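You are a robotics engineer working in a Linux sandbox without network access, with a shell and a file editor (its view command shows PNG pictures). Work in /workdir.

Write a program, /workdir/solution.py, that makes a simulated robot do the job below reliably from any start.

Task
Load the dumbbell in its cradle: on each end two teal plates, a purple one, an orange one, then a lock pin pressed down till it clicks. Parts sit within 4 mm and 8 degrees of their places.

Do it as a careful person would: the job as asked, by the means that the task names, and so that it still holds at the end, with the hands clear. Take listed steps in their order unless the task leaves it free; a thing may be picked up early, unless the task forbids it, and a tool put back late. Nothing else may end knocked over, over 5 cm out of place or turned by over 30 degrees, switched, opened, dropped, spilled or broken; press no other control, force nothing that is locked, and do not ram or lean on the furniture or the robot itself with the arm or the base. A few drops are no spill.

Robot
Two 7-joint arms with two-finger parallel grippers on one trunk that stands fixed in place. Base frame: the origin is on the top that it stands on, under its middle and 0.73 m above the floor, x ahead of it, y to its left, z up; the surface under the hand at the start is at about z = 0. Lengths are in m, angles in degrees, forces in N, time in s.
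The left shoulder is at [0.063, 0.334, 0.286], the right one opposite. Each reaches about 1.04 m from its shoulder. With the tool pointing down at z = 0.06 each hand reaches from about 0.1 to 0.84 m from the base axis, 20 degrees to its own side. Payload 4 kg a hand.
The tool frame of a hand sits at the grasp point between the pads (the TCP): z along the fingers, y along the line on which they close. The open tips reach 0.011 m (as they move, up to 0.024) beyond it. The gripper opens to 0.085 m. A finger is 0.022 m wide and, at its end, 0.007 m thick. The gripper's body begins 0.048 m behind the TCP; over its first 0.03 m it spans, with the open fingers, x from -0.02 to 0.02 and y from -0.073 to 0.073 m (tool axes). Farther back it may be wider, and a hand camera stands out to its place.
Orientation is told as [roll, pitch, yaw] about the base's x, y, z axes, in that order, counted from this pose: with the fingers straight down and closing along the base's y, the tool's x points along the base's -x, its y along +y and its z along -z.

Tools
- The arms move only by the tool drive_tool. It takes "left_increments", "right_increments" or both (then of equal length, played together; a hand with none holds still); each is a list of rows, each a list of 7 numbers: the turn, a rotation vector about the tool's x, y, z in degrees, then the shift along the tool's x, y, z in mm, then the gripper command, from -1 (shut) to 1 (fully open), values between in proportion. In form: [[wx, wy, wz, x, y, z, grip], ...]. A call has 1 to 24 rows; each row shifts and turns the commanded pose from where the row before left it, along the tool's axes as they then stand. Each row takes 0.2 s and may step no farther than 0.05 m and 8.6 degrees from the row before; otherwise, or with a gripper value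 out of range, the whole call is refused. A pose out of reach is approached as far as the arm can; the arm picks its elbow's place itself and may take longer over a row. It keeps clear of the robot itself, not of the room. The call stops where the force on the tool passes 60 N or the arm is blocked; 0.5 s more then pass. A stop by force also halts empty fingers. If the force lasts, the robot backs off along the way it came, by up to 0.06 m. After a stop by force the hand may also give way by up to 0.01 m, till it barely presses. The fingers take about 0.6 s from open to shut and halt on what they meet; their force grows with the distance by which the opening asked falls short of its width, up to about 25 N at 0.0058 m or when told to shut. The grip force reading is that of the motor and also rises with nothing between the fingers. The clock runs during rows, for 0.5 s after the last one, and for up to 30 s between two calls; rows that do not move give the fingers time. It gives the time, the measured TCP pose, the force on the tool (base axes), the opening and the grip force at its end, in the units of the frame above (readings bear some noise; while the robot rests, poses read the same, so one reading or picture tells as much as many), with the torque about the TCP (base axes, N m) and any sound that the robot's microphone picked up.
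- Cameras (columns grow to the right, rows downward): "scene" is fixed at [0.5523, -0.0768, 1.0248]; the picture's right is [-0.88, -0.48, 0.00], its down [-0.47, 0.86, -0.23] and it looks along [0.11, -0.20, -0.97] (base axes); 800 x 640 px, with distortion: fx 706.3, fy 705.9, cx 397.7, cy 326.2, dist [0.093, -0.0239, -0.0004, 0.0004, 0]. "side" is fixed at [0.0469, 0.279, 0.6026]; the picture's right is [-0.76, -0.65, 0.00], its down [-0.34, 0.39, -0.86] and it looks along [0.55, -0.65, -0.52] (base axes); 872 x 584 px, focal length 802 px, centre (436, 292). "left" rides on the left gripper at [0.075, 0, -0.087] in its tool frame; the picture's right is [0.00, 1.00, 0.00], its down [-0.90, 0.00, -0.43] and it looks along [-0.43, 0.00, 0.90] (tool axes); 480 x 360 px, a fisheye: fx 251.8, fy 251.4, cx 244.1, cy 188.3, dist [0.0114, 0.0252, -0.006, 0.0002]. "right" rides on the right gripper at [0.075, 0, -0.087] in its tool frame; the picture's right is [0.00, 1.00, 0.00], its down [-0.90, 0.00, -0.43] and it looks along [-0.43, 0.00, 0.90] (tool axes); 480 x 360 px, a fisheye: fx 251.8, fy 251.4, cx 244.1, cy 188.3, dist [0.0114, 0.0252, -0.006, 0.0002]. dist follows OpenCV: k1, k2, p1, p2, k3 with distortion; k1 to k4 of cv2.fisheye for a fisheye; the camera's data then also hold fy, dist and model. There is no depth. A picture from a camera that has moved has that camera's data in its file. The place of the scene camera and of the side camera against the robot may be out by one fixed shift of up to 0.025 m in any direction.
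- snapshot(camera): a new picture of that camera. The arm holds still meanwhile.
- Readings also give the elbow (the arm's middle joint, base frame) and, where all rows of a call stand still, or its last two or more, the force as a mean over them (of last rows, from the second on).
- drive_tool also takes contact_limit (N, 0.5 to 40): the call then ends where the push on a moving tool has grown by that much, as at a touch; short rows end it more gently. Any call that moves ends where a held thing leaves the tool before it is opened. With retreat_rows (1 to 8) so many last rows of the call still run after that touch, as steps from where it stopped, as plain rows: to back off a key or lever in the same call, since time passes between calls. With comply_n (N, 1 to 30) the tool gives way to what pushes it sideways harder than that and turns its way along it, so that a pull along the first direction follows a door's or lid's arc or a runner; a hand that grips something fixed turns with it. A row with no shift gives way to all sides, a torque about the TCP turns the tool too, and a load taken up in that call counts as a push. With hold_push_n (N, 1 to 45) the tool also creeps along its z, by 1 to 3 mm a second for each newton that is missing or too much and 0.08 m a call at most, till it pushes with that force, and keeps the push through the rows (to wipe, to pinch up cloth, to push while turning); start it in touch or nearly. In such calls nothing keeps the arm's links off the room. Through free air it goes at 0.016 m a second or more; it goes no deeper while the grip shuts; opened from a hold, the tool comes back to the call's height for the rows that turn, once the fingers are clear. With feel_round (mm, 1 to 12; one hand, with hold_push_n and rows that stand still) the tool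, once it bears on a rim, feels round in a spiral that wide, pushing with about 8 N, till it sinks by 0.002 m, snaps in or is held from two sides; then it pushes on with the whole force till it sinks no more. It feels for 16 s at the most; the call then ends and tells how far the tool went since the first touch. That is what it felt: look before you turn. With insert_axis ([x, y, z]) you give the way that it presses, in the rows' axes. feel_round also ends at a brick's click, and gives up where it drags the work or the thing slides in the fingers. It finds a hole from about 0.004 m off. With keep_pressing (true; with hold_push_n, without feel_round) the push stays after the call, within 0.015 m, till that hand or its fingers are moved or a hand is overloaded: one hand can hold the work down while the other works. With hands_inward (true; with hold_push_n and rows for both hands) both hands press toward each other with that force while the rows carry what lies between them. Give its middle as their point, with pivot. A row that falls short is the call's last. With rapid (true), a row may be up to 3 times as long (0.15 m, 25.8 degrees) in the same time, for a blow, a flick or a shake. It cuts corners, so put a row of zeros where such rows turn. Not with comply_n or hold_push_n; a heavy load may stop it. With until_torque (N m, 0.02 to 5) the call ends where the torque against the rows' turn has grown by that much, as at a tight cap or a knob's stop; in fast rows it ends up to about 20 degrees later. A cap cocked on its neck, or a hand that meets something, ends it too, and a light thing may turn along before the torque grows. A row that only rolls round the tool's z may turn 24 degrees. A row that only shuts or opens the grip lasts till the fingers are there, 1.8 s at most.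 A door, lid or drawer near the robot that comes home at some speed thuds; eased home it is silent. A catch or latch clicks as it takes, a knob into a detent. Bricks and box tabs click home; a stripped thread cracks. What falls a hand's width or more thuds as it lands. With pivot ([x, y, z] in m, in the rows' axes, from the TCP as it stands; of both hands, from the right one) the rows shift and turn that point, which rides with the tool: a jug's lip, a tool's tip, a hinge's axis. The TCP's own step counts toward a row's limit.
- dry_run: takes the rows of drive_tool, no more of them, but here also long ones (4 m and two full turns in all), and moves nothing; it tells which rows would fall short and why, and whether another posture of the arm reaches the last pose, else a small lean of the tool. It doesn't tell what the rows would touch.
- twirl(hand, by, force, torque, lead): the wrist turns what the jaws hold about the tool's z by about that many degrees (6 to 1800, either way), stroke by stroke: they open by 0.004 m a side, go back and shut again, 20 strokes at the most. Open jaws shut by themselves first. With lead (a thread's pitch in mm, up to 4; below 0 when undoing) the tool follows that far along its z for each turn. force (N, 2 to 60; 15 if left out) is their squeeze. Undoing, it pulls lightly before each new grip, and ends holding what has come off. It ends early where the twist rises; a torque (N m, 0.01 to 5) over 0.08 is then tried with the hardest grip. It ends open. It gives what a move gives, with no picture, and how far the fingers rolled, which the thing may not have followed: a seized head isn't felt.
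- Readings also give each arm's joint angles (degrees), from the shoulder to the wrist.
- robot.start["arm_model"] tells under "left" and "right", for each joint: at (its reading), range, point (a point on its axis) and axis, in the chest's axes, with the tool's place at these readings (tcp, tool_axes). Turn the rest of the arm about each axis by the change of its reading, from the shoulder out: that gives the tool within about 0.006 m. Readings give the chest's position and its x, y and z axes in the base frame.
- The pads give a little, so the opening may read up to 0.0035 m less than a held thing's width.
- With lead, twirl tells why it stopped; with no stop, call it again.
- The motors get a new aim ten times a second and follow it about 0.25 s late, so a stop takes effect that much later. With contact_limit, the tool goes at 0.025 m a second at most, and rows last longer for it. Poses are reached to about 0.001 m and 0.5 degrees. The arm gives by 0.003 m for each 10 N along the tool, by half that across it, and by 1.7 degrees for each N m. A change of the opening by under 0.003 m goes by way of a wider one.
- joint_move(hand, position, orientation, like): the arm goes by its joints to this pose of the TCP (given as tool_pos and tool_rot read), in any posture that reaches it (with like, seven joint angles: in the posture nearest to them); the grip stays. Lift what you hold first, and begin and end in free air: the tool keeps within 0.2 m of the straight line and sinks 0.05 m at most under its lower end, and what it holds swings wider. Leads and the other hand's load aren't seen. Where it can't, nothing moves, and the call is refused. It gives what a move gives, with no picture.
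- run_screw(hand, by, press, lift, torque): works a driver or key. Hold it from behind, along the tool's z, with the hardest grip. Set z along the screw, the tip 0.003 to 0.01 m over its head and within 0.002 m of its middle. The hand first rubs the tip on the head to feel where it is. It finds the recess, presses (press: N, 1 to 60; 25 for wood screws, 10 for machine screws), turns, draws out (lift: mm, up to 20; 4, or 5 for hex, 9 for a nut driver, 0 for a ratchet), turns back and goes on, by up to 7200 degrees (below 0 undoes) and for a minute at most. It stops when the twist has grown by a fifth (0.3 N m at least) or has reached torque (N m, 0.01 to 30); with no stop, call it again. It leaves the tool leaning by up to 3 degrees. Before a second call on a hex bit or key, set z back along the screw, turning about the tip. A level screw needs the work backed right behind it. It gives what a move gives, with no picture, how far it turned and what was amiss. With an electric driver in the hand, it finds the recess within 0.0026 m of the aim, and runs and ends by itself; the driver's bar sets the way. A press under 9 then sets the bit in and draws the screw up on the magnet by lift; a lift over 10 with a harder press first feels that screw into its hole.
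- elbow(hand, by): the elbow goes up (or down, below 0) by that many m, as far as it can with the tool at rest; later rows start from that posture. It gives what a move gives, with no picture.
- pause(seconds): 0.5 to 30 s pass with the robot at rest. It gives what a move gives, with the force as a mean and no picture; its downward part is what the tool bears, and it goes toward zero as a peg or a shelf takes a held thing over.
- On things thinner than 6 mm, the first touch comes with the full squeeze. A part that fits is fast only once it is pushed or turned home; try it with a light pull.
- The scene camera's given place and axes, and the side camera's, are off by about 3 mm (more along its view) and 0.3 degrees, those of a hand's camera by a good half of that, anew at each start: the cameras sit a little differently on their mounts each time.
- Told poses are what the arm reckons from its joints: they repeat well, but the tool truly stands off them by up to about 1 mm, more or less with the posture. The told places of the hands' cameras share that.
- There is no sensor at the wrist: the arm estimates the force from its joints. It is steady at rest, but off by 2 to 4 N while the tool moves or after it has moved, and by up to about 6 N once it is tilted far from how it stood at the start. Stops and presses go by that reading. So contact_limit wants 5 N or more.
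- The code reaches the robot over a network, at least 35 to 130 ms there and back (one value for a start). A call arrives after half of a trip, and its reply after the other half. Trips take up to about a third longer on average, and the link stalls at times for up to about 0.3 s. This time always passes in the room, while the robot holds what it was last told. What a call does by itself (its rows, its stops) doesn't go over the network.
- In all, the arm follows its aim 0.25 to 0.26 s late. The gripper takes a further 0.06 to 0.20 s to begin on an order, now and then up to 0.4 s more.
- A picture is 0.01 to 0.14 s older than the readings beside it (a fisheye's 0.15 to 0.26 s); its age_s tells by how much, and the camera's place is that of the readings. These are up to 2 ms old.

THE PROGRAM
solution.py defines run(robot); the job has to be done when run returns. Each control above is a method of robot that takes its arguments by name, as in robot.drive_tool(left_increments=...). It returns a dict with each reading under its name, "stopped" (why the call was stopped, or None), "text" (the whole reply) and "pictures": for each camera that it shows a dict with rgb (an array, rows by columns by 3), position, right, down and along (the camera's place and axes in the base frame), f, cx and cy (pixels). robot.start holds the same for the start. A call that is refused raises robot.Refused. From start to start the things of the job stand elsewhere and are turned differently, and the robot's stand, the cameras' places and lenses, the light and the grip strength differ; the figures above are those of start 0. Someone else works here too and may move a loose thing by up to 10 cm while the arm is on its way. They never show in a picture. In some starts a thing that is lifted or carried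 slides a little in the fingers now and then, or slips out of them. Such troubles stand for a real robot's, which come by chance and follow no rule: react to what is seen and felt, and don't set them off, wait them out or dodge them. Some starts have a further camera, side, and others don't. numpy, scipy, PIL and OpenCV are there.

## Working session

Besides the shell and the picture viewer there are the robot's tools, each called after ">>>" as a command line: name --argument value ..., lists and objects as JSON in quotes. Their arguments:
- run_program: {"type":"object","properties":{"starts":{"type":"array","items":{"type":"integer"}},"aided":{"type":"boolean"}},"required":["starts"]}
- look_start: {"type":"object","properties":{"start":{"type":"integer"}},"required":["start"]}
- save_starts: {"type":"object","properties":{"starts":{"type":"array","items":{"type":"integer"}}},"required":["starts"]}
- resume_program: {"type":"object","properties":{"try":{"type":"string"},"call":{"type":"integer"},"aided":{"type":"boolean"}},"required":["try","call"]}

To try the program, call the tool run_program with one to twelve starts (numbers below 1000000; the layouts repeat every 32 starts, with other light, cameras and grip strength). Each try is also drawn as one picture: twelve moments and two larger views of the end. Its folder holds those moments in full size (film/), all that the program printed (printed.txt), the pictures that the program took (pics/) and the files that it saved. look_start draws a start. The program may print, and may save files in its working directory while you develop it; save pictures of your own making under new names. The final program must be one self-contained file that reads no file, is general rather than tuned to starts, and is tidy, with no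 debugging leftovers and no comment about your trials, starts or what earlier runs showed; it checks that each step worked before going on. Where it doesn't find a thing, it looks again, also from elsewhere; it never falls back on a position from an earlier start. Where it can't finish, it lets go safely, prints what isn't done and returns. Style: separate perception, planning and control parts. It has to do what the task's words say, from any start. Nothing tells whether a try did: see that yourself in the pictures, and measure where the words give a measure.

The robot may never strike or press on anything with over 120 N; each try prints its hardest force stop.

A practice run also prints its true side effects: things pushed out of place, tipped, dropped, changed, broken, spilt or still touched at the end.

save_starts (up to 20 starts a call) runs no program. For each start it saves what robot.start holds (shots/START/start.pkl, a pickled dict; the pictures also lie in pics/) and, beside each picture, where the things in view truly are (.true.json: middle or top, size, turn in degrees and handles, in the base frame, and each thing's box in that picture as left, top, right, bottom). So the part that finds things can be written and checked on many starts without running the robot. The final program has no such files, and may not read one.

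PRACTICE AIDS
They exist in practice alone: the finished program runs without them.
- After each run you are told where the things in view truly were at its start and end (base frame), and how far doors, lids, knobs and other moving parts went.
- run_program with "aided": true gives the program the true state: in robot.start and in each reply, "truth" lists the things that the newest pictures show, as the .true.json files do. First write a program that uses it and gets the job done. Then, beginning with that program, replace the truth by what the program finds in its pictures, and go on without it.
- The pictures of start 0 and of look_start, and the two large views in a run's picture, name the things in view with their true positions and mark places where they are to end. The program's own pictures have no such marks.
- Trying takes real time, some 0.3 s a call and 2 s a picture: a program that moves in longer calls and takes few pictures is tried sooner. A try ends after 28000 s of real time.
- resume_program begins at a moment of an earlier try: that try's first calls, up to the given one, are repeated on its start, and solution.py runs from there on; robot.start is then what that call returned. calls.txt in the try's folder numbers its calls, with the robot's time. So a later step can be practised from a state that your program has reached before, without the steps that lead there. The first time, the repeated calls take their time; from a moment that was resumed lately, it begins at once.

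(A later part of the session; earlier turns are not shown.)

>>> run_program --starts '[1,26,12,13,16,19,6,138,139,150,25,4]' --aided true

```text
start 1: the program ran to its end; ended at 632 s after 336 calls; force stops 0; side effects: none; picture: runs/027_start1/film.png
truly, at the start (base frame, m): dumbbell bar middle [0.482, -0.365, 0.032], turned 177.0 degrees; large weight plate middle [0.261, -0.264, 0.054], turned -89.0 degrees; large weight plate middle [0.351, -0.262, 0.054], turned -89.0 degrees; medium weight plate middle [0.306, -0.263, 0.044], turned -89.0 degrees; small weight plate middle [0.216, -0.265, 0.037], turned -89.0 degrees; large weight plate middle [0.667, -0.267, 0.054], turned -87.0 degrees; large weight plate middle [0.801, -0.26, 0.054], turned -87.0 degrees; medium weight plate middle [0.712, -0.265, 0.044], turned -87.0 degrees; small weight plate middle [0.756, -0.262, 0.037], turned -87.0 degrees; lock pin middle [0.476, -0.209, 0.021], turned -13.0 degrees; lock pin middle [0.596, -0.237, 0.021], turned 38.0 degrees; bar rest middle [0.482, -0.365, 0.019], turned 177.0 degrees; dumbbell leaflet middle [0.419, -0.76, 0.133], turned 180.0 degrees; plate rack middle [0.306, -0.263, 0.019], turned -179.0 degrees; plate rack middle [0.712, -0.265, 0.019], turned -177.0 degrees
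truly, at the end (base frame, m): dumbbell bar middle [0.482, -0.365, 0.032], turned 177.0 degrees; large weight plate middle [0.261, -0.264, 0.054], turned -90.0 degrees; large weight plate middle [0.249, -0.442, 0.044], turned 157.0 degrees; medium weight plate middle [0.306, -0.263, 0.044], turned -89.0 degrees; small weight plate middle [0.216, -0.265, 0.037], turned -89.0 degrees; large weight plate middle [0.667, -0.267, 0.054], turned -87.0 degrees; large weight plate middle [0.801, -0.26, 0.054], turned -87.0 degrees; medium weight plate middle [0.712, -0.265, 0.044], turned -87.0 degrees; small weight plate middle [0.756, -0.262, 0.037], turned -87.0 degrees; lock pin middle [0.476, -0.209, 0.021], turned -13.0 degrees; lock pin middle [0.596, -0.237, 0.021], turned 38.0 degrees; plate rack middle [0.306, -0.263, 0.019], turned -179.0 degrees; bar rest middle [0.482, -0.365, 0.019], turned 177.0 degrees
Not done: the bar is not seated in the cradle; the near end lacks plates (teal, teal, purple, orange); the near end is not locked; the far end lacks plates (teal, teal, purple, orange); the far end is not locked.
real 854 s, cpu 38 s

start 26: the program ran to its end; ended at 484 s after 241 calls; force stops 0; side effects: db plate l1 on the floor; picture: runs/027_start26/film.png
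truly, at the start (base frame, m): dumbbell bar middle [0.533, -0.318, 0.032], turned 177.0 degrees; large weight plate middle [0.274, -0.206, 0.054], turned -102.0 degrees; large weight plate middle [0.362, -0.225, 0.054], turned -102.0 degrees; medium weight plate middle [0.318, -0.215, 0.044], turned -102.0 degrees; small weight plate middle [0.23, -0.196, 0.037], turned -102.0 degrees; large weight plate middle [0.608, -0.203, 0.054], turned -98.0 degrees; large weight plate middle [0.742, -0.222, 0.054], turned -98.0 degrees; medium weight plate middle [0.653, -0.209, 0.044], turned -98.0 degrees; small weight plate middle [0.697, -0.216, 0.037], turned -98.0 degrees; lock pin middle [0.48, -0.223, 0.021], turned 157.0 degrees; lock pin middle [0.731, -0.322, 0.021], turned -150.0 degrees; dumbbell leaflet middle [0.52, -0.709, 0.133], turned -177.0 degrees; plate rack middle [0.318, -0.215, 0.019], turned 168.0 degrees; bar rest middle [0.533, -0.318, 0.019], turned 177.0 degrees; plate rack middle [0.653, -0.209, 0.019], turned 172.0 degrees
truly, at the end (base frame, m): dumbbell bar middle [0.533, -0.318, 0.032], turned 177.0 degrees; large weight plate middle [0.274, -0.205, 0.054], turned -102.0 degrees; large weight plate middle [0.123, -0.35, -0.724], turned -77.0 degrees; medium weight plate middle [0.318, -0.215, 0.044], turned -103.0 degrees; small weight plate middle [0.23, -0.195, 0.038], turned -102.0 degrees; large weight plate middle [0.608, -0.203, 0.054], turned -98.0 degrees; large weight plate middle [0.742, -0.222, 0.054], turned -98.0 degrees; medium weight plate middle [0.653, -0.209, 0.044], turned -98.0 degrees; small weight plate middle [0.697, -0.216, 0.037], turned -98.0 degrees; lock pin middle [0.48, -0.223, 0.021], turned 157.0 degrees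; lock pin middle [0.731, -0.322, 0.021], turned -150.0 degrees; plate rack middle [0.318, -0.215, 0.019], turned 168.0 degrees; bar rest middle [0.533, -0.318, 0.019], turned 177.0 degrees
Setback: the right arm fell short by 17 mm and 6 degrees.
Not done: the bar is not seated in the cradle; the near end lacks plates (teal, teal, purple, orange); the near end is not locked; the far end lacks plates (teal, teal, purple, orange); the far end is not locked.
real 698 s, cpu 111 s

start 12: the program ran to its end; ended at 646 s after 361 calls; force stops 0; side effects: none; picture: runs/027_start12/film.png
truly, at the start (base frame, m): dumbbell bar middle [0.578, -0.33, 0.032], turned 180.0 degrees; large weight plate middle [0.272, -0.222, 0.054], turned -94.0 degrees; large weight plate middle [0.362, -0.227, 0.054], turned -94.0 degrees; medium weight plate middle [0.317, -0.225, 0.044], turned -94.0 degrees; small weight plate middle [0.227, -0.219, 0.037], turned -94.0 degrees; large weight plate middle [0.71, -0.211, 0.054], turned -91.0 degrees; large weight plate middle [0.845, -0.214, 0.054], turned -91.0 degrees; medium weight plate middle [0.755, -0.212, 0.044], turned -91.0 degrees; small weight plate middle [0.8, -0.213, 0.037], turned -91.0 degrees; lock pin middle [0.509, -0.235, 0.009], turned 174.0 degrees; lock pin middle [0.657, -0.153, 0.021], turned -112.0 degrees; dumbbell leaflet middle [0.476, -0.615, 0.133], turned -175.0 degrees; bar rest middle [0.578, -0.33, 0.019], turned 180.0 degrees; plate rack middle [0.317, -0.225, 0.019], turned 176.0 degrees; plate rack middle [0.755, -0.212, 0.019], turned 179.0 degrees
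truly, at the end (base frame, m): dumbbell bar middle [0.578, -0.33, 0.032], turned 180.0 degrees; large weight plate middle [0.288, -0.211, 0.057], turned -89.0 degrees; large weight plate middle [0.275, -0.407, 0.045], turned -1.0 degrees; medium weight plate middle [0.316, -0.224, 0.044], turned -95.0 degrees; small weight plate middle [0.227, -0.218, 0.038], turned -94.0 degrees; large weight plate middle [0.71, -0.211, 0.054], turned -91.0 degrees; large weight plate middle [0.845, -0.214, 0.054], turned -91.0 degrees; medium weight plate middle [0.755, -0.212, 0.044], turned -91.0 degrees; small weight plate middle [0.8, -0.213, 0.037], turned -91.0 degrees; lock pin middle [0.509, -0.235, 0.009], turned 174.0 degrees; lock pin middle [0.657, -0.153, 0.021], turned -112.0 degrees; plate rack middle [0.317, -0.224, 0.019], turned 176.0 degrees; dumbbell leaflet middle [0.477, -0.616, 0.133], turned -175.0 degrees; bar rest middle [0.578, -0.33, 0.019], turned 180.0 degrees
Not done: the bar is not seated in the cradle; the near end lacks plates (teal, teal, purple, orange); the near end is not locked; the far end lacks plates (teal, teal, purple, orange); the far end is not locked.
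real 915 s, cpu 41 s

start 13: the program ran to its end; ended at 655 s after 357 calls; force stops 0; side effects: none; picture: runs/027_start13/film.png
truly, at the start (base frame, m): dumbbell bar middle [0.542, -0.353, 0.031], turned -82.0 degrees; large weight plate middle [0.301, -0.246, 0.054], turned -104.0 degrees; large weight plate middle [0.388, -0.268, 0.054], turned -104.0 degrees; medium weight plate middle [0.344, -0.257, 0.044], turned -104.0 degrees; small weight plate middle [0.257, -0.235, 0.037], turned -104.0 degrees; large weight plate middle [0.701, -0.19, 0.054], turned -91.0 degrees; large weight plate middle [0.836, -0.192, 0.054], turned -91.0 degrees; medium weight plate middle [0.746, -0.191, 0.044], turned -91.0 degrees; small weight plate middle [0.791, -0.191, 0.037], turned -91.0 degrees; lock pin middle [0.477, -0.169, 0.021], turned -136.0 degrees; lock pin middle [0.722, -0.31, 0.021], turned -124.0 degrees; dumbbell leaflet middle [0.511, -0.605, 0.133], turned 176.0 degrees; bar rest middle [0.54, -0.305, 0.019], turned 180.0 degrees; plate rack middle [0.344, -0.257, 0.019], turned 166.0 degrees
truly, at the end (base frame, m): dumbbell bar middle [0.542, -0.353, 0.031], turned -82.0 degrees; large weight plate middle [0.362, -0.214, 0.043], turned -50.0 degrees; large weight plate middle [0.362, -0.395, 0.045], turned 0.0 degrees; medium weight plate middle [0.349, -0.258, 0.045], turned -104.0 degrees; small weight plate middle [0.257, -0.234, 0.038], turned -104.0 degrees; large weight plate middle [0.701, -0.19, 0.054], turned -91.0 degrees; large weight plate middle [0.836, -0.192, 0.054], turned -91.0 degrees; medium weight plate middle [0.746, -0.191, 0.044], turned -91.0 degrees; small weight plate middle [0.791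, -0.191, 0.037], turned -91.0 degrees; lock pin middle [0.477, -0.169, 0.021], turned -136.0 degrees; lock pin middle [0.722, -0.31, 0.021], turned -124.0 degrees; plate rack middle [0.344, -0.257, 0.019], turned 166.0 degrees; bar rest middle [0.54, -0.305, 0.019], turned 180.0 degrees; dumbbell leaflet middle [0.514, -0.637, 0.133], turned -179.0 degrees
Setback: the teal plate is not where it should be.
Setback: the teal plate is not where it should be.
Not done: the bar is not seated in the cradle; the near end lacks plates (teal, teal, purple, orange); the near end is not locked; the far end lacks plates (teal, teal, purple, orange); the far end is not locked.
real 898 s, cpu 58 s

start 16: the program ran to its end; ended at 627 s after 339 calls; force stops 0; side effects: none; picture: runs/027_start16/film.png
truly, at the start (base frame, m): dumbbell bar middle [0.622, -0.333, 0.02], turned -178.0 degrees; large weight plate middle [0.288, -0.239, 0.054], turned -73.0 degrees; large weight plate middle [0.374, -0.212, 0.054], turned -73.0 degrees; medium weight plate middle [0.331, -0.225, 0.044], turned -73.0 degrees; small weight plate middle [0.245, -0.252, 0.037], turned -73.0 degrees; large weight plate middle [0.695, -0.225, 0.054], turned -90.0 degrees; large weight plate middle [0.83, -0.225, 0.054], turned -90.0 degrees; medium weight plate middle [0.74, -0.225, 0.044], turned -90.0 degrees; small weight plate middle [0.785, -0.225, 0.037], turned -90.0 degrees; lock pin middle [0.469, -0.217, 0.009], turned -174.0 degrees; lock pin middle [0.711, -0.155, 0.021], turned 157.0 degrees; dumbbell leaflet middle [0.446, -0.621, 0.133], turned -178.0 degrees; bar rest middle [0.533, -0.284, 0.019], turned 180.0 degrees; plate rack middle [0.331, -0.225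, 0.019], turned -163.0 degrees; plate rack middle [0.74, -0.225, 0.019], turned 180.0 degrees
truly, at the end (base frame, m): dumbbell bar middle [0.622, -0.333, 0.02], turned -178.0 degrees; large weight plate middle [0.296, -0.227, 0.057], turned -70.0 degrees; large weight plate middle [0.261, -0.385, 0.045], turned 0.0 degrees; medium weight plate middle [0.33, -0.223, 0.045], turned -72.0 degrees; small weight plate middle [0.245, -0.252, 0.037], turned -72.0 degrees; large weight plate middle [0.695, -0.225, 0.054], turned -90.0 degrees; large weight plate middle [0.83, -0.225, 0.054], turned -90.0 degrees; medium weight plate middle [0.74, -0.225, 0.044], turned -90.0 degrees; small weight plate middle [0.785, -0.225, 0.037], turned -90.0 degrees; lock pin middle [0.469, -0.217, 0.009], turned -174.0 degrees; lock pin middle [0.711, -0.155, 0.021], turned 157.0 degrees; plate rack middle [0.331, -0.224, 0.019], turned -162.0 degrees; dumbbell leaflet middle [0.446, -0.621, 0.133], turned -178.0 degrees; bar rest middle [0.533, -0.284, 0.019], turned 180.0 degrees
Setback: the right arm fell short by 14 mm and 6 degrees.
Not done: the bar is not seated in the cradle; the near end lacks plates (teal, teal, purple, orange); the near end is not locked; the far end lacks plates (teal, teal, purple, orange); the far end is not locked.
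real 870 s, cpu 45 s

start 19: the program ran to its end; ended at 182 s after 100 calls; force stops 0; side effects: none; picture: runs/027_start19/film.png
truly, at the start (base frame, m): dumbbell bar middle [0.572, -0.301, 0.032], turned 179.0 degrees; large weight plate middle [0.334, -0.207, 0.054], turned -85.0 degrees; large weight plate middle [0.423, -0.199, 0.054], turned -85.0 degrees; medium weight plate middle [0.378, -0.203, 0.044], turned -85.0 degrees; small weight plate middle [0.289, -0.212, 0.037], turned -85.0 degrees; large weight plate middle [0.664, -0.203, 0.054], turned -96.0 degrees; large weight plate middle [0.799, -0.217, 0.054], turned -96.0 degrees; medium weight plate middle [0.709, -0.208, 0.044], turned -96.0 degrees; small weight plate middle [0.754, -0.213, 0.037], turned -96.0 degrees; lock pin middle [0.437, -0.378, 0.021], turned -20.0 degrees; lock pin middle [0.629, -0.386, 0.021], turned -12.0 degrees; dumbbell leaflet middle [0.476, -0.581, 0.133], turned 176.0 degrees; bar rest middle [0.572, -0.301, 0.019], turned 179.0 degrees; plate rack middle [0.378, -0.203, 0.019], turned -175.0 degrees; plate rack middle [0.709, -0.208, 0.019], turned 174.0 degrees
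truly, at the end (base frame, m): dumbbell bar middle [0.572, -0.301, 0.032], turned 179.0 degrees; large weight plate middle [0.349, -0.194, 0.057], turned -79.0 degrees; large weight plate middle [0.293, -0.36, 0.006], turned 140.0 degrees; medium weight plate middle [0.378, -0.202, 0.045], turned -85.0 degrees; small weight plate middle [0.289, -0.21, 0.037], turned -85.0 degrees; large weight plate middle [0.664, -0.203, 0.054], turned -96.0 degrees; large weight plate middle [0.799, -0.217, 0.054], turned -96.0 degrees; medium weight plate middle [0.709, -0.208, 0.044], turned -96.0 degrees; small weight plate middle [0.754, -0.213, 0.037], turned -96.0 degrees; lock pin middle [0.437, -0.378, 0.021], turned -20.0 degrees; lock pin middle [0.629, -0.386, 0.021], turned -12.0 degrees; plate rack middle [0.378, -0.202, 0.019], turned -175.0 degrees; bar rest middle [0.572, -0.301, 0.019], turned 179.0 degrees; dumbbell leaflet middle [0.476, -0.581, 0.133], turned 176.0 degrees; plate rack middle [0.709, -0.208, 0.019], turned 174.0 degrees
Setback: the right arm fell short by 16 mm and 5 degrees.
:
                                                       ~~~~~~~~~~~~~~^^^^^^^^^^^^
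  File "solution.py", line 2670, in _succeeds
    action()
    ~~~~~~^^
  File "solution.py", line 2733, in _work_x
    w.perform(first(lambda p:p.transfer(plate,bench_berth(spun(spot,[X,-X,Y,-Y],15)))))
    ~~~~~~~~~^^^^^^^^^^^^^^^^^^^^^^^^^^^^^^^^^^^^^^^^^^^^^^^^^^^^^^^^^^^^^^^^^^^^^^^^^^
  File "<string>", line 4, in g
  File "<string>", line 20, in _b_perform
TypeError: 'NoneType' object is not subscriptable

real 290 s, cpu 34 s

start 6: the program ran to its end; ended at 640 s after 326 calls; force stops 0; side effects: db plate l1 on the floor; picture: runs/027_start6/film.png
truly, at the start (base frame, m): dumbbell bar middle [0.533, -0.398, 0.032], turned 179.0 degrees; large weight plate middle [0.295, -0.325, 0.054], turned -90.0 degrees; large weight plate middle [0.385, -0.325, 0.054], turned -90.0 degrees; medium weight plate middle [0.34, -0.325, 0.044], turned -90.0 degrees; small weight plate middle [0.25, -0.325, 0.037], turned -90.0 degrees; large weight plate middle [0.659, -0.314, 0.054], turned -87.0 degrees; large weight plate middle [0.794, -0.308, 0.054], turned -87.0 degrees; medium weight plate middle [0.704, -0.312, 0.044], turned -87.0 degrees; small weight plate middle [0.749, -0.31, 0.037], turned -87.0 degrees; lock pin middle [0.434, -0.268, 0.021], turned 7.0 degrees; lock pin middle [0.718, -0.487, 0.009], turned 177.0 degrees; dumbbell leaflet middle [0.515, -0.795, 0.133], turned -179.0 degrees; bar rest middle [0.533, -0.398, 0.019], turned 179.0 degrees; plate rack middle [0.704, -0.312, 0.019], turned -177.0 degrees; plate rack middle [0.34, -0.325, 0.019], turned 180.0 degrees
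truly, at the end (base frame, m): dumbbell bar middle [0.533, -0.398, 0.032], turned 179.0 degrees; large weight plate middle [0.295, -0.325, 0.054], turned -90.0 degrees; large weight plate middle [0.744, -0.362, -0.724], turned -164.0 degrees; medium weight plate middle [0.34, -0.325, 0.044], turned -90.0 degrees; small weight plate middle [0.25, -0.325, 0.037], turned -90.0 degrees; large weight plate middle [0.659, -0.314, 0.054], turned -87.0 degrees; large weight plate middle [0.794, -0.308, 0.054], turned -87.0 degrees; medium weight plate middle [0.704, -0.312, 0.044], turned -87.0 degrees; small weight plate middle [0.749, -0.31, 0.037], turned -87.0 degrees; lock pin middle [0.434, -0.268, 0.021], turned 7.0 degrees; lock pin middle [0.718, -0.487, 0.009], turned 177.0 degrees; plate rack middle [0.34, -0.325, 0.019], turned -180.0 degrees; bar rest middle [0.533, -0.398, 0.019], turned 179.0 degrees
Not done: the bar is not seated in the cradle; the near end lacks plates (teal, teal, purple, orange); the near end is not locked; the far end lacks plates (teal, teal, purple, orange); the far end is not locked.
real 915 s, cpu 114 s

start 138: the program ran to its end; ended at 763 s after 422 calls; force stops 0; side effects: db plate l3 is still touched; picture: runs/027_start138/film.png
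truly, at the start (base frame, m): dumbbell bar middle [0.538, -0.314, 0.032], turned 178.0 degrees; large weight plate middle [0.331, -0.207, 0.054], turned -91.0 degrees; large weight plate middle [0.421, -0.209, 0.054], turned -91.0 degrees; medium weight plate middle [0.376, -0.208, 0.044], turned -91.0 degrees; small weight plate middle [0.286, -0.207, 0.037], turned -91.0 degrees; large weight plate middle [0.695, -0.239, 0.054], turned -90.0 degrees; large weight plate middle [0.83, -0.238, 0.054], turned -90.0 degrees; medium weight plate middle [0.74, -0.239, 0.044], turned -90.0 degrees; small weight plate middle [0.785, -0.239, 0.037], turned -90.0 degrees; lock pin middle [0.439, -0.378, 0.021], turned 112.0 degrees; lock pin middle [0.724, -0.166, 0.021], turned 71.0 degrees; dumbbell leaflet middle [0.492, -0.655, 0.133], turned 173.0 degrees; bar rest middle [0.538, -0.314, 0.019], turned 178.0 degrees; plate rack middle [0.376, -0.208, 0.019], turned 179.0 degrees
truly, at the end (base frame, m): dumbbell bar middle [0.54, -0.415, 0.059], turned 180.0 degrees; large weight plate middle [0.468, -0.415, 0.058], turned -90.0 degrees; large weight plate middle [0.48, -0.415, 0.058], turned -90.0 degrees; medium weight plate middle [0.458, -0.415, 0.058], turned -90.0 degrees; small weight plate middle [0.449, -0.415, 0.058], turned -90.0 degrees; large weight plate middle [0.599, -0.415, 0.058], turned -90.0 degrees; large weight plate middle [0.611, -0.415, 0.058], turned -90.0 degrees; medium weight plate middle [0.622, -0.415, 0.058], turned 90.0 degrees; small weight plate middle [0.758, -0.242, 0.038], turned -90.0 degrees; lock pin middle [0.329, -0.383, 0.009], turned 135.0 degrees; lock pin middle [0.724, -0.166, 0.021], turned 71.0 degrees; bar rest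 middle [0.538, -0.315, 0.019], turned 178.0 degrees; plate rack middle [0.376, -0.208, 0.019], turned 179.0 degrees; dumbbell leaflet middle [0.492, -0.656, 0.133], turned 173.0 degrees; plate rack middle [0.712, -0.241, 0.019], turned 180.0 degrees
Setback: the right arm was stopped: emulated slip.
Setback: the right arm was stopped: stopped in row 6 (right hand): the held thing left the tool; the commanded pose is now the measured one.
Setback: the right arm was stopped: emulated slip.
Setback: the right arm was stopped: stopped in row 3 (right hand): the held thing left the tool; the commanded pose is now the measured one.
, in _stroke
    self.arm.move(shifted(end, -(short + 3 * MM) * way), step=5 * MM)
    ~~~~~~~~~~~~~^^^^^^^^^^^^^^^^^^^^^^^^^^^^^^^^^^^^^^^^^^^^^^^^^^^^
  File "solution.py", line 2284, in move
    stopped = self._drive(poses + poses[-1:] * rest)
  File "<string>", line 41, in _drive_capped
  File "solution.py", line 2764, in _drive_x
    if self.reply['time_s']>760: raise RuntimeError('dev time cap')
                                 ^^^^^^^^^^^^^^^^^^^^^^^^^^^^^^^^^^
RuntimeError: dev time cap

real 1131 s, cpu 68 s

start 139: the program ran to its end; ended at 761 s after 412 calls; force stops 0; side effects: none; picture: runs/027_start139/film.png
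truly, at the start (base frame, m): dumbbell bar middle [0.574, -0.353, 0.032], turned 177.0 degrees; large weight plate middle [0.328, -0.251, 0.054], turned -99.0 degrees; large weight plate middle [0.417, -0.266, 0.054], turned -99.0 degrees; medium weight plate middle [0.373, -0.259, 0.044], turned -99.0 degrees; small weight plate middle [0.284, -0.244, 0.037], turned -99.0 degrees; large weight plate middle [0.713, -0.249, 0.054], turned -95.0 degrees; large weight plate middle [0.848, -0.262, 0.054], turned -95.0 degrees; medium weight plate middle [0.758, -0.253, 0.044], turned -95.0 degrees; small weight plate middle [0.803, -0.257, 0.037], turned -95.0 degrees; lock pin middle [0.528, -0.258, 0.021], turned 99.0 degrees; lock pin middle [0.722, -0.426, 0.021], turned 75.0 degrees; dumbbell leaflet middle [0.53, -0.741, 0.133], turned -173.0 degrees; bar rest middle [0.574, -0.353, 0.019], turned 177.0 degrees; plate rack middle [0.373, -0.259, 0.019], turned 171.0 degrees
truly, at the end (base frame, m): dumbbell bar middle [0.59, -0.465, 0.059], turned -180.0 degrees; large weight plate middle [0.518, -0.465, 0.058], turned -90.0 degrees; large weight plate middle [0.53, -0.465, 0.058], turned -90.0 degrees; medium weight plate middle [0.508, -0.465, 0.058], turned 90.0 degrees; small weight plate middle [0.499, -0.465, 0.058], turned -90.0 degrees; large weight plate middle [0.65, -0.465, 0.058], turned -90.0 degrees; large weight plate middle [0.661, -0.465, 0.058], turned -90.0 degrees; medium weight plate middle [0.672, -0.465, 0.058], turned -90.0 degrees; small weight plate middle [0.739, -0.262, 0.023], turned -87.0 degrees; lock pin middle [0.528, -0.258, 0.021], turned 99.0 degrees; lock pin middle [0.461, -0.274, 0.033], turned 50.0 degrees; bar rest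 middle [0.574, -0.353, 0.019], turned 177.0 degrees; plate rack middle [0.719, -0.251, 0.019], turned 174.0 degrees; plate rack middle [0.372, -0.259, 0.019], turned 170.0 degrees; dumbbell leaflet middle [0.53, -0.741, 0.133], turned -173.0 degrees; small disc middle [0.955, -0.335, 0.004], turned -180.0 degrees
Setback: the right arm was stopped: emulated slip.
Setback: the right arm was stopped: emulated slip.
Setback: the right arm was stopped: stopped in row 6 (right hand): the held thing left the tool; the commanded pose is now the measured one.
Setback: the right arm was stopped: stopped in row 6 (right hand): the held thing left the tool; the commanded pose is now the measured one.
Setback: the right arm fell short by 62 mm and 25 degrees.
Setback: the right arm fell short by 48 mm and 1 degrees.
Setback: the right arm fell short by 46 mm and 1 degrees.
Setback: the hand could not be lifted clear.
^^
  File "solution.py", line 2357, in _follow
    self.arm.move(route[0], step=min(step, 30 * MM))
    ~~~~~~~~~~~~~^^^^^^^^^^^^^^^^^^^^^^^^^^^^^^^^^^^
  File "solution.py", line 2284, in move
    stopped = self._drive(poses + poses[-1:] * rest)
  File "<string>", line 41, in _drive_capped
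  File "solution.py", line 2764, in _drive_x
    if self.reply['time_s']>760: raise RuntimeError('dev time cap')
                                 ^^^^^^^^^^^^^^^^^^^^^^^^^^^^^^^^^^
RuntimeError: dev time cap

real 1124 s, cpu 64 s

start 150: the program ran to its end; ended at 768 s after 436 calls; force stops 0; side effects: db plate r3 on the floor; picture: runs/027_start150/film.png
truly, at the start (base frame, m): dumbbell bar middle [0.581, -0.309, 0.032], turned 177.0 degrees; large weight plate middle [0.299, -0.221, 0.054], turned -85.0 degrees; large weight plate middle [0.389, -0.213, 0.054], turned -85.0 degrees; medium weight plate middle [0.344, -0.217, 0.044], turned -85.0 degrees; small weight plate middle [0.255, -0.225, 0.037], turned -85.0 degrees; large weight plate middle [0.674, -0.219, 0.054], turned -91.0 degrees; large weight plate middle [0.809, -0.221, 0.054], turned -91.0 degrees; medium weight plate middle [0.719, -0.22, 0.044], turned -91.0 degrees; small weight plate middle [0.764, -0.221, 0.037], turned -91.0 degrees; lock pin middle [0.391, -0.323, 0.021], turned 144.0 degrees; lock pin middle [0.749, -0.284, 0.021], turned 19.0 degrees; dumbbell leaflet middle [0.483, -0.659, 0.133], turned 168.0 degrees; bar rest middle [0.581, -0.309, 0.019], turned 177.0 degrees; plate rack middle [0.344, -0.217, 0.019], turned -175.0 degrees
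truly, at the end (base frame, m): dumbbell bar middle [0.539, -0.415, 0.059], turned 180.0 degrees; large weight plate middle [0.467, -0.415, 0.058], turned -90.0 degrees; large weight plate middle [0.479, -0.415, 0.058], turned -90.0 degrees; medium weight plate middle [0.457, -0.415, 0.058], turned 90.0 degrees; small weight plate middle [0.448, -0.415, 0.058], turned -90.0 degrees; large weight plate middle [0.598, -0.415, 0.058], turned -90.0 degrees; large weight plate middle [0.61, -0.415, 0.058], turned -90.0 degrees; medium weight plate middle [0.62, -0.415, 0.058], turned 90.0 degrees; small weight plate middle [1.697, 1.15, -0.702], turned -129.0 degrees; lock pin middle [0.391, -0.323, 0.021], turned 144.0 degrees; lock pin middle [0.749, -0.284, 0.021], turned 19.0 degrees; dumbbell leaflet middle [0.483, -0.659, 0.133], turned 168.0 degrees; bar rest middle [0.581, -0.309, 0.019], turned 177.0 degrees; plate rack middle [0.346, -0.23, 0.019], turned 176.0 degrees; plate rack middle [0.718, -0.22, 0.019], turned 179.0 degrees
Setback: the right arm was stopped: emulated slip.
Setback: the purple plate is not where it should be.
Setback: the purple plate is not where it should be.
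Setback: the right arm was stopped: stopped in row 14 (right hand): the held thing left the tool; the commanded pose is now the measured one.
Setback: the right arm was stopped: emulated slip.
Setback: the right arm was stopped: emulated slip.
in _follow
    self.arm.move(route[-1], step=min(step, 30 * MM), rest=STILL_ROWS)
    ~~~~~~~~~~~~~^^^^^^^^^^^^^^^^^^^^^^^^^^^^^^^^^^^^^^^^^^^^^^^^^^^^^
  File "solution.py", line 2284, in move
    stopped = self._drive(poses + poses[-1:] * rest)
  File "<string>", line 41, in _drive_capped
  File "solution.py", line 2764, in _drive_x
    if self.reply['time_s']>760: raise RuntimeError('dev time cap')
                                 ^^^^^^^^^^^^^^^^^^^^^^^^^^^^^^^^^^
RuntimeError: dev time cap

real 1130 s, cpu 80 s

start 25: the program ran to its end; ended at 761 s after 417 calls; force stops 0; side effects: db plate r3 is still touched; picture: runs/027_start25/film.png
truly, at the start (base frame, m): dumbbell bar middle [0.553, -0.309, 0.032], turned -179.0 degrees; large weight plate middle [0.298, -0.226, 0.054], turned -81.0 degrees; large weight plate middle [0.387, -0.213, 0.054], turned -81.0 degrees; medium weight plate middle [0.342, -0.219, 0.044], turned -81.0 degrees; small weight plate middle [0.253, -0.233, 0.037], turned -81.0 degrees; large weight plate middle [0.708, -0.2, 0.054], turned -90.0 degrees; large weight plate middle [0.843, -0.199, 0.054], turned -90.0 degrees; medium weight plate middle [0.753, -0.2, 0.044], turned -90.0 degrees; small weight plate middle [0.798, -0.199, 0.037], turned -90.0 degrees; lock pin middle [0.443, -0.373, 0.021], turned 30.0 degrees; lock pin middle [0.624, -0.179, 0.021], turned -90.0 degrees; dumbbell leaflet middle [0.441, -0.636, 0.133], turned 170.0 degrees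; bar rest middle [0.553, -0.309, 0.019], turned -179.0 degrees; plate rack middle [0.342, -0.219, 0.019], turned -171.0 degrees
truly, at the end (base frame, m): dumbbell bar middle [0.538, -0.415, 0.059], turned 180.0 degrees; large weight plate middle [0.467, -0.415, 0.058], turned -90.0 degrees; large weight plate middle [0.478, -0.415, 0.058], turned -90.0 degrees; medium weight plate middle [0.456, -0.415, 0.058], turned 90.0 degrees; small weight plate middle [0.447, -0.415, 0.058], turned -90.0 degrees; large weight plate middle [0.598, -0.415, 0.058], turned -90.0 degrees; large weight plate middle [0.61, -0.415, 0.058], turned -90.0 degrees; medium weight plate middle [0.621, -0.415, 0.058], turned -90.0 degrees; small weight plate middle [0.69, -0.291, 0.034], turned -83.0 degrees; lock pin middle [0.335, -0.362, 0.009], turned 46.0 degrees; lock pin middle [0.431, -0.205, 0.033], turned -96.0 degrees; plate rack middle [0.706, -0.201, 0.019], turned 179.0 degrees; bar rest middle [0.553, -0.309, 0.019], turned -180.0 degrees; small disc middle [0.905, -0.285, 0.004], turned -180.0 degrees; bulging disc middle [0.905, -0.358, 0.005], turned -180.0 degrees; large disc middle [0.905, -0.215, 0.005], turned 180.0 degrees
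Setback: the right arm was stopped: emulated slip.
Setback: the right arm was stopped: emulated slip.
Setback: the right arm was stopped: emulated slip.
^^^^^^^^^^^^^^^^^^^^^^
  File "solution.py", line 2360, in _follow
    self.arm.move(*route[1:-1], step=step)
    ~~~~~~~~~~~~~^^^^^^^^^^^^^^^^^^^^^^^^^
  File "solution.py", line 2284, in move
    stopped = self._drive(poses + poses[-1:] * rest)
  File "<string>", line 41, in _drive_capped
  File "solution.py", line 2764, in _drive_x
    if self.reply['time_s']>760: raise RuntimeError('dev time cap')
                                 ^^^^^^^^^^^^^^^^^^^^^^^^^^^^^^^^^^
RuntimeError: dev time cap

real 1136 s, cpu 71 s

start 4: the program ran to its end; ended at 769 s after 419 calls; force stops 0; side effects: none; picture: runs/027_start4/film.png
truly, at the start (base frame, m): dumbbell bar middle [0.531, -0.326, 0.031], turned 85.0 degrees; large weight plate middle [0.297, -0.251, 0.054], turned -94.0 degrees; large weight plate middle [0.387, -0.257, 0.054], turned -94.0 degrees; medium weight plate middle [0.342, -0.254, 0.044], turned -94.0 degrees; small weight plate middle [0.252, -0.247, 0.037], turned -94.0 degrees; large weight plate middle [0.693, -0.281, 0.054], turned -101.0 degrees; large weight plate middle [0.825, -0.308, 0.054], turned -101.0 degrees; medium weight plate middle [0.737, -0.29, 0.044], turned -101.0 degrees; small weight plate middle [0.781, -0.299, 0.037], turned -101.0 degrees; lock pin middle [0.45, -0.157, 0.021], turned -130.0 degrees; lock pin middle [0.623, -0.18, 0.021], turned 176.0 degrees; dumbbell leaflet middle [0.436, -0.676, 0.133], turned -171.0 degrees; bar rest middle [0.54, -0.305, 0.019], turned 180.0 degrees; plate rack middle [0.737, -0.29, 0.019], turned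 169.0 degrees; plate rack middle [0.342, -0.254, 0.019], turned 176.0 degrees
truly, at the end (base frame, m): dumbbell bar middle [0.539, -0.415, 0.059], turned 0.0 degrees; large weight plate middle [0.468, -0.415, 0.058], turned -90.0 degrees; large weight plate middle [0.479, -0.415, 0.058], turned -90.0 degrees; medium weight plate middle [0.457, -0.415, 0.058], turned 90.0 degrees; small weight plate middle [0.432, -0.487, 0.011], turned 126.0 degrees; large weight plate middle [0.599, -0.415, 0.058], turned -90.0 degrees; large weight plate middle [0.61, -0.415, 0.058], turned 90.0 degrees; medium weight plate middle [0.621, -0.415, 0.058], turned 90.0 degrees; small weight plate middle [0.78, -0.299, 0.038], turned -101.0 degrees; lock pin middle [0.45, -0.157, 0.021], turned -130.0 degrees; lock pin middle [0.623, -0.18, 0.021], turned 176.0 degrees; plate rack middle [0.736, -0.29, 0.019], turned 169.0 degrees; bulging disc middle [0.905, -0.358, 0.005], turned -180.0 degrees; small disc middle [0.905, -0.285, 0.004], turned -180.0 degrees; top knob middle [0.905, -0.425, 0.008], turned 180.0 degrees; large disc middle [0.905, -0.215, 0.005], turned 180.0 degrees
Setback: the right arm was stopped: stopped in row 3 (right hand): the held thing left the tool; the commanded pose is now the measured one.
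Setback: the right arm was stopped: stopped in row 1 (right hand): the held thing left the tool; the commanded pose is now the measured one.
Setback: the teal plate slid in the fingers.
Setback: the right arm was stopped: emulated slip.
Setback: the right arm was stopped: emulated slip.
in _follow
    self.arm.move(route[-1], step=min(step, 30 * MM), rest=STILL_ROWS)
    ~~~~~~~~~~~~~^^^^^^^^^^^^^^^^^^^^^^^^^^^^^^^^^^^^^^^^^^^^^^^^^^^^^
  File "solution.py", line 2284, in move
    stopped = self._drive(poses + poses[-1:] * rest)
  File "<string>", line 41, in _drive_capped
  File "solution.py", line 2764, in _drive_x
    if self.reply['time_s']>760: raise RuntimeError('dev time cap')
                                 ^^^^^^^^^^^^^^^^^^^^^^^^^^^^^^^^^^
RuntimeError: dev time cap

real 1098 s, cpu 79 s
```

```bash
cd /workdir; for s in 1 26 12 13 16 19 6; do echo == $s; grep "TRIAL\|>>" runs/027_start$s/log.txt | cut -c1-150; done
```

```text
== 1
TRIAL dip 4.8 Upend FAIL the right arm was stopped: stopped in row 14 (right hand): the held thing left the tool; t flat
TRIAL dip 6.0 Upend ok up
TRIAL dip 3.5 Upend FAIL the fingers did not close on the teal plate flat
TRIAL dip 4.8 Upend ok up
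TRIAL dip 6.0 Upend ok up
TRIAL dip 3.5 Upend ok up
TRIAL dip 4.8 Upend FAIL the right arm was stopped: stopped in row 4 (right hand): the held thing left the tool; th flat
TRIAL dip 6.0 Upend ok up
TRIAL dip 3.5 Upend FAIL the right arm was stopped: stopped in row 18 (right hand): the held thing left the tool; t flat
TRIAL dip 4.8 Upend ok up
TRIAL dip 6.0 Upend ok up
TRIAL dip 3.5 Upend ok up
TRIAL not flat
>> Not done: the bar is not seated in the cradle; the near end lacks plates (teal, teal, purple, orange); the near end is not locked; the far end lack
>> real 854 s, cpu 38 s
== 26
TRIAL dip 6.0 Upend ok up
>> Setback: the right arm fell short by 17 mm and 6 degrees.
TRIAL dip 6.0 Upend ok up
TRIAL dip 3.5 Upend FAIL the right arm was stopped: stopped in row 11 (right hand): the held thing left the tool; t flat
TRIAL dip 4.8 Upend ok up
TRIAL dip 6.0 Upend ok up
TRIAL dip 3.5 Upend FAIL the right arm was stopped: stopped in row 9 (right hand): the held thing left the tool; th flat
TRIAL dip 4.8 Upend FAIL the teal plate is not where it should be flat
TRIAL dip 6.0 drag noplan
>> Not done: the bar is not seated in the cradle; the near end lacks plates (teal, teal, purple, orange); the near end is not locked; the far end lack
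>> real 698 s, cpu 111 s
== 12
TRIAL dip 3.5 Upend ok up
TRIAL dip 4.8 Upend ok up
TRIAL dip 6.0 Upend ok up
TRIAL dip 3.5 Upend ok up
TRIAL dip 4.8 Upend FAIL the teal plate is not where it should be flat
TRIAL dip 6.0 Upend ok up
TRIAL dip 3.5 Upend ok up
TRIAL dip 4.8 Upend ok up
TRIAL dip 6.0 Upend ok up
TRIAL dip 3.5 Upend ok up
TRIAL dip 4.8 Upend ok up
>> Not done: the bar is not seated in the cradle; the near end lacks plates (teal, teal, purple, orange); the near end is not locked; the far end lack
>> real 915 s, cpu 41 s
== 13
TRIAL dip 4.8 Upend ok up
TRIAL dip 6.0 Upend ok up
TRIAL dip 3.5 Upend ok up
TRIAL dip 4.8 Upend ok up
TRIAL dip 6.0 Upend ok up
TRIAL dip 3.5 Upend ok up
>> Setback: the teal plate is not where it should be.
TRIAL dip 6.0 drag Haul ok flat
TRIAL dip 3.5 Upend ok up
TRIAL dip 4.8 Upend ok up
>> Setback: the teal plate is not where it should be.
>> Not done: the bar is not seated in the cradle; the near end lacks plates (teal, teal, purple, orange); the near end is not locked; the far end lack
>> real 898 s, cpu 58 s
== 16
TRIAL dip 3.5 Upend FAIL the right arm was stopped: stopped in row 13 (right hand): the held thing left the tool; t flat
>> Setback: the right arm fell short by 14 mm and 6 degrees.
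TRIAL dip 6.0 Upend ok up
TRIAL dip 3.5 Upend ok up
TRIAL dip 4.8 Upend ok up
TRIAL dip 6.0 Upend ok up
TRIAL dip 3.5 Upend FAIL the right arm was stopped: stopped in row 9 (right hand): the held thing left the tool; th flat
TRIAL dip 4.8 Upend FAIL the right arm was stopped: stopped in row 17 (right hand): the held thing left the tool; t flat
TRIAL dip 6.0 Upend ok up
TRIAL dip 3.5 Upend ok up
TRIAL not flat
>> Not done: the bar is not seated in the cradle; the near end lacks plates (teal, teal, purple, orange); the near end is not locked; the far end lack
>> real 870 s, cpu 45 s
== 19
TRIAL dip 6.0 Upend FAIL the right arm was stopped: stopped in row 9 (right hand): the held thing left the tool; th flat
>> Setback: the right arm fell short by 16 mm and 5 degrees.
>> real 290 s, cpu 34 s
== 6
TRIAL dip 3.5 Upend ok up
TRIAL dip 4.8 Upend ok up
TRIAL dip 6.0 Upend ok up
TRIAL dip 3.5 Upend ok up
TRIAL dip 4.8 Upend ok up
TRIAL not flat
TRIAL dip 3.5 Upend ok up
TRIAL dip 4.8 Upend ok up
TRIAL dip 6.0 Upend FAIL the teal plate is not where it should be flat
TRIAL dip 3.5 drag noplan
>> Not done: the bar is not seated in the cradle; the near end lacks plates (teal, teal, purple, orange); the near end is not locked; the far end lack
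>> real 915 s, cpu 114 s
```

```bash
cd /workdir && for s in 138 139 150 25 4; do echo == $s; awk '/STEP Transfer purple/{p=1} p' runs/027_start$s/log.txt | grep "STEP\|>>\|SURVEY" | grep -v "STEP Stroke" | sed -E 's/(SURVEY missing \[[^]]*\]).*(purple [^|]*\| .*purple [^|]*\|).*/\1/; s/(SURVEY missing \[[^]]*\]).*/\1/; s/ cpu.*//; s/the right arm was stopped: //; s/; the commanded.*//' | cut -c1-130; done
```

```text
== 138
STEP Transfer purple [375.8, -208.9, 44.7] -> bar y269 l0|y270 l0 short 21 cost 0.0
>> DROP row 3 [394.0, -232.0, 110.0] from [393.0, -209.0, 110.0]
>> Setback: emulated slip.
SURVEY missing []
STEP Transfer purple [443.9, -273.9, 10.5] -> bench y282 l35|y289 l51 short 1 cost 8.0
>> Setback: stopped in row 6 (right hand): the held thing left the tool
SURVEY missing []
STEP Transfer purple [445.0, -271.6, 10.6] -> bench y295 l35|y288 l53 short 2 cost 8.0
STEP Transfer purple [268.0, -322.2, 34.7] -> bar y211 l30|y270 l5 short 21 cost 0.0
STEP Transfer purple [713.2, -241.6, 44.8] -> bar y90 l0|y270 l0 short 21 cost 0.0
STEP Transfer orange [286.0, -207.6, 37.5] -> bar y269 l20|y270 l0 short 20 cost 0.0
>> DROP row 6 [313.0, -261.0, 101.0] from [302.0, -194.0, 100.0]
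>> Setback: emulated slip.
SURVEY missing []
STEP Transfer orange [334.5, -272.7, 4.1] -> bench y270 l45|y257 l52 short 0 cost 13.0
STEP Transfer orange [276.6, -315.7, 27.6] -> bar y181 l20|y270 l0 short 20 cost 0.0
>> Setback: stopped in row 3 (right hand): the held thing left the tool
SURVEY missing []
STEP Transfer orange [405.0, -526.0, 28.5] -> bar y270 l10|y270 l5 short 20 cost 0.0
>> real 1131 s,
== 139
STEP Transfer purple [372.3, -261.3, 44.7] -> bar y259 l10|y270 l0 short 21 cost 0.0
>> DROP row 2 [387.0, -267.0, 109.0] from [389.0, -255.0, 109.0]
>> Setback: emulated slip.
SURVEY missing []
STEP Transfer purple [377.3, -304.8, 17.6] -> bar y263 l25|y165 l55 short 6 cost 8.0
STEP Transfer purple [720.1, -252.1, 44.7] -> bar y264 l0|y270 l4 short 24 cost 0.0
STEP Transfer orange [283.6, -244.5, 37.6] -> bar y261 l30|y270 l0 short 20 cost 0.0
>> DROP row 6 [307.0, -287.0, 98.0] from [301.0, -228.0, 98.0]
>> Setback: emulated slip.
SURVEY missing []
STEP Transfer orange [287.5, -320.2, 27.9] -> bar y271 l50|y270 l5 short 21 cost 0.0
STEP Transfer orange [765.1, -257.0, 37.6] -> bar y84 l20|y270 l0 short 20 cost 0.0
>> Setback: stopped in row 6 (right hand): the held thing left the tool
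SURVEY missing ['orange']
SURVEY missing []
STEP Transfer orange [738.4, -262.2, 21.9] -> bench y167 l45|y302 l41 short 0 cost 8.0
>> Setback: stopped in row 6 (right hand): the held thing left the tool
>> Setback: the right arm fell short by 62 mm and 25 degrees.
>> Setback: the right arm fell short by 48 mm and 1 degrees.
>> Setback: the right arm fell short by 46 mm and 1 degrees.
>> Setback: the hand could not be lifted clear.
>> real 1124 s,
== 150
STEP Transfer purple [344.4, -216.4, 44.7] -> bar y275 l10|y270 l0 short 21 cost 0.0
>> DROP row 5 [357.0, -254.0, 109.0] from [359.0, -208.0, 109.0]
>> Setback: emulated slip.
SURVEY missing []
STEP Transfer purple [300.4, -347.5, 4.9] -> bench y210 l45|y73 l52 short 3 cost 9.0
>> Setback: the purple plate is not where it should be.
SURVEY missing []
STEP Transfer purple [259.0, -378.0, 24.9] -> bar y223 l48|y270 l1 short 22 cost 0.0
>> Setback: the purple plate is not where it should be.
SURVEY missing []
STEP Transfer purple [260.4, -387.1, 4.9] -> bench y225 l45|y103 l52 short 3 cost 10.0
>> Setback: stopped in row 14 (right hand): the held thing left the tool
SURVEY missing []
STEP Transfer purple [284.0, -434.5, 4.9] -> bench y210 l45|y73 l52 short 3 cost 9.0
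STEP Transfer purple [331.2, -400.2, 34.7] -> bar y149 l10|y270 l0 short 22 cost 1.0
STEP Transfer purple [719.5, -219.1, 44.6] -> bar y89 l10|y270 l0 short 21 cost 0.0
STEP Transfer orange [255.2, -224.1, 37.7] -> bar y275 l20|y270 l0 short 20 cost 0.0
>> DROP row 2 [270.0, -220.0, 101.0] from [268.0, -209.0, 101.0]
>> Setback: emulated slip.
SURVEY missing []
STEP Transfer orange [262.7, -231.1, 37.7] -> bar y272 l27|y270 l7 short 20 cost 0.0
STEP Transfer orange [763.6, -219.8, 37.7] -> bar y89 l10|y270 l0 short 20 cost 1.0
>> DROP row 4 [727.0, -225.0, 126.0] from [745.0, -225.0, 102.0]
>> Setback: emulated slip.
SURVEY missing ['orange']
>> real 1130 s,
== 25
STEP Transfer purple [342.2, -219.9, 44.6] -> bar y279 l10|y270 l0 short 21 cost 0.0
>> DROP row 2 [360.0, -222.0, 109.0] from [358.0, -211.0, 109.0]
>> Setback: emulated slip.
SURVEY missing []
STEP Transfer purple [433.1, -260.3, 11.2] -> bench y276 l35|y70 l49 short 1 cost 8.0
STEP Transfer purple [277.6, -415.0, 34.7] -> bar y151 l20|y270 l0 short 21 cost 0.0
STEP Transfer purple [706.4, -201.7, 44.6] -> bar y270 l10|y270 l0 short 21 cost 0.0
STEP Transfer orange [253.0, -234.0, 37.6] -> bar y279 l30|y270 l0 short 20 cost 0.0
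>> DROP row 5 [280.0, -257.0, 98.0] from [265.0, -212.0, 98.0]
>> Setback: emulated slip.
SURVEY missing []
STEP Transfer orange [231.2, -314.2, 4.1] -> bench y195 l45|y73 l52 short 0 cost 13.0
STEP Transfer orange [275.3, -412.7, 27.7] -> bar y150 l10|y270 l5 short 20 cost 0.0
STEP Transfer orange [751.8, -202.0, 37.6] -> bar y269 l10|y270 l0 short 20 cost 0.0
>> DROP row 6 [718.0, -266.0, 104.0] from [735.0, -209.0, 102.0]
>> Setback: emulated slip.
SURVEY missing []
STEP Transfer orange [690.1, -291.3, 4.1] -> bench y285 l35|y128 l56 short 2 cost 9.0
>> real 1136 s,
== 4
STEP Transfer purple [342.1, -253.6, 44.8] -> bar y266 l20|y270 l0 short 21 cost 0.0
>> DROP row 6 [355.0, -298.0, 108.0] from [358.0, -241.0, 108.0]
>> Setback: emulated slip.
SURVEY missing []
STEP Transfer purple [394.5, -315.0, 15.3] -> bar y270 l45|y169 l48 short 1 cost 8.0
STEP Transfer purple [736.6, -289.4, 44.6] -> bar y79 l10|y270 l0 short 21 cost 0.0
STEP Transfer orange [252.7, -247.2, 37.7] -> bar y266 l40|y270 l0 short 20 cost 0.0
>> DROP row 4 [278.0, -253.0, 103.0] from [267.0, -221.0, 95.0]
>> Setback: emulated slip.
SURVEY missing []
STEP Transfer orange [780.8, -298.2, 37.7] -> bar y259 l20|y270 l0 short 20 cost 0.0
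>> real 1098 s,
```

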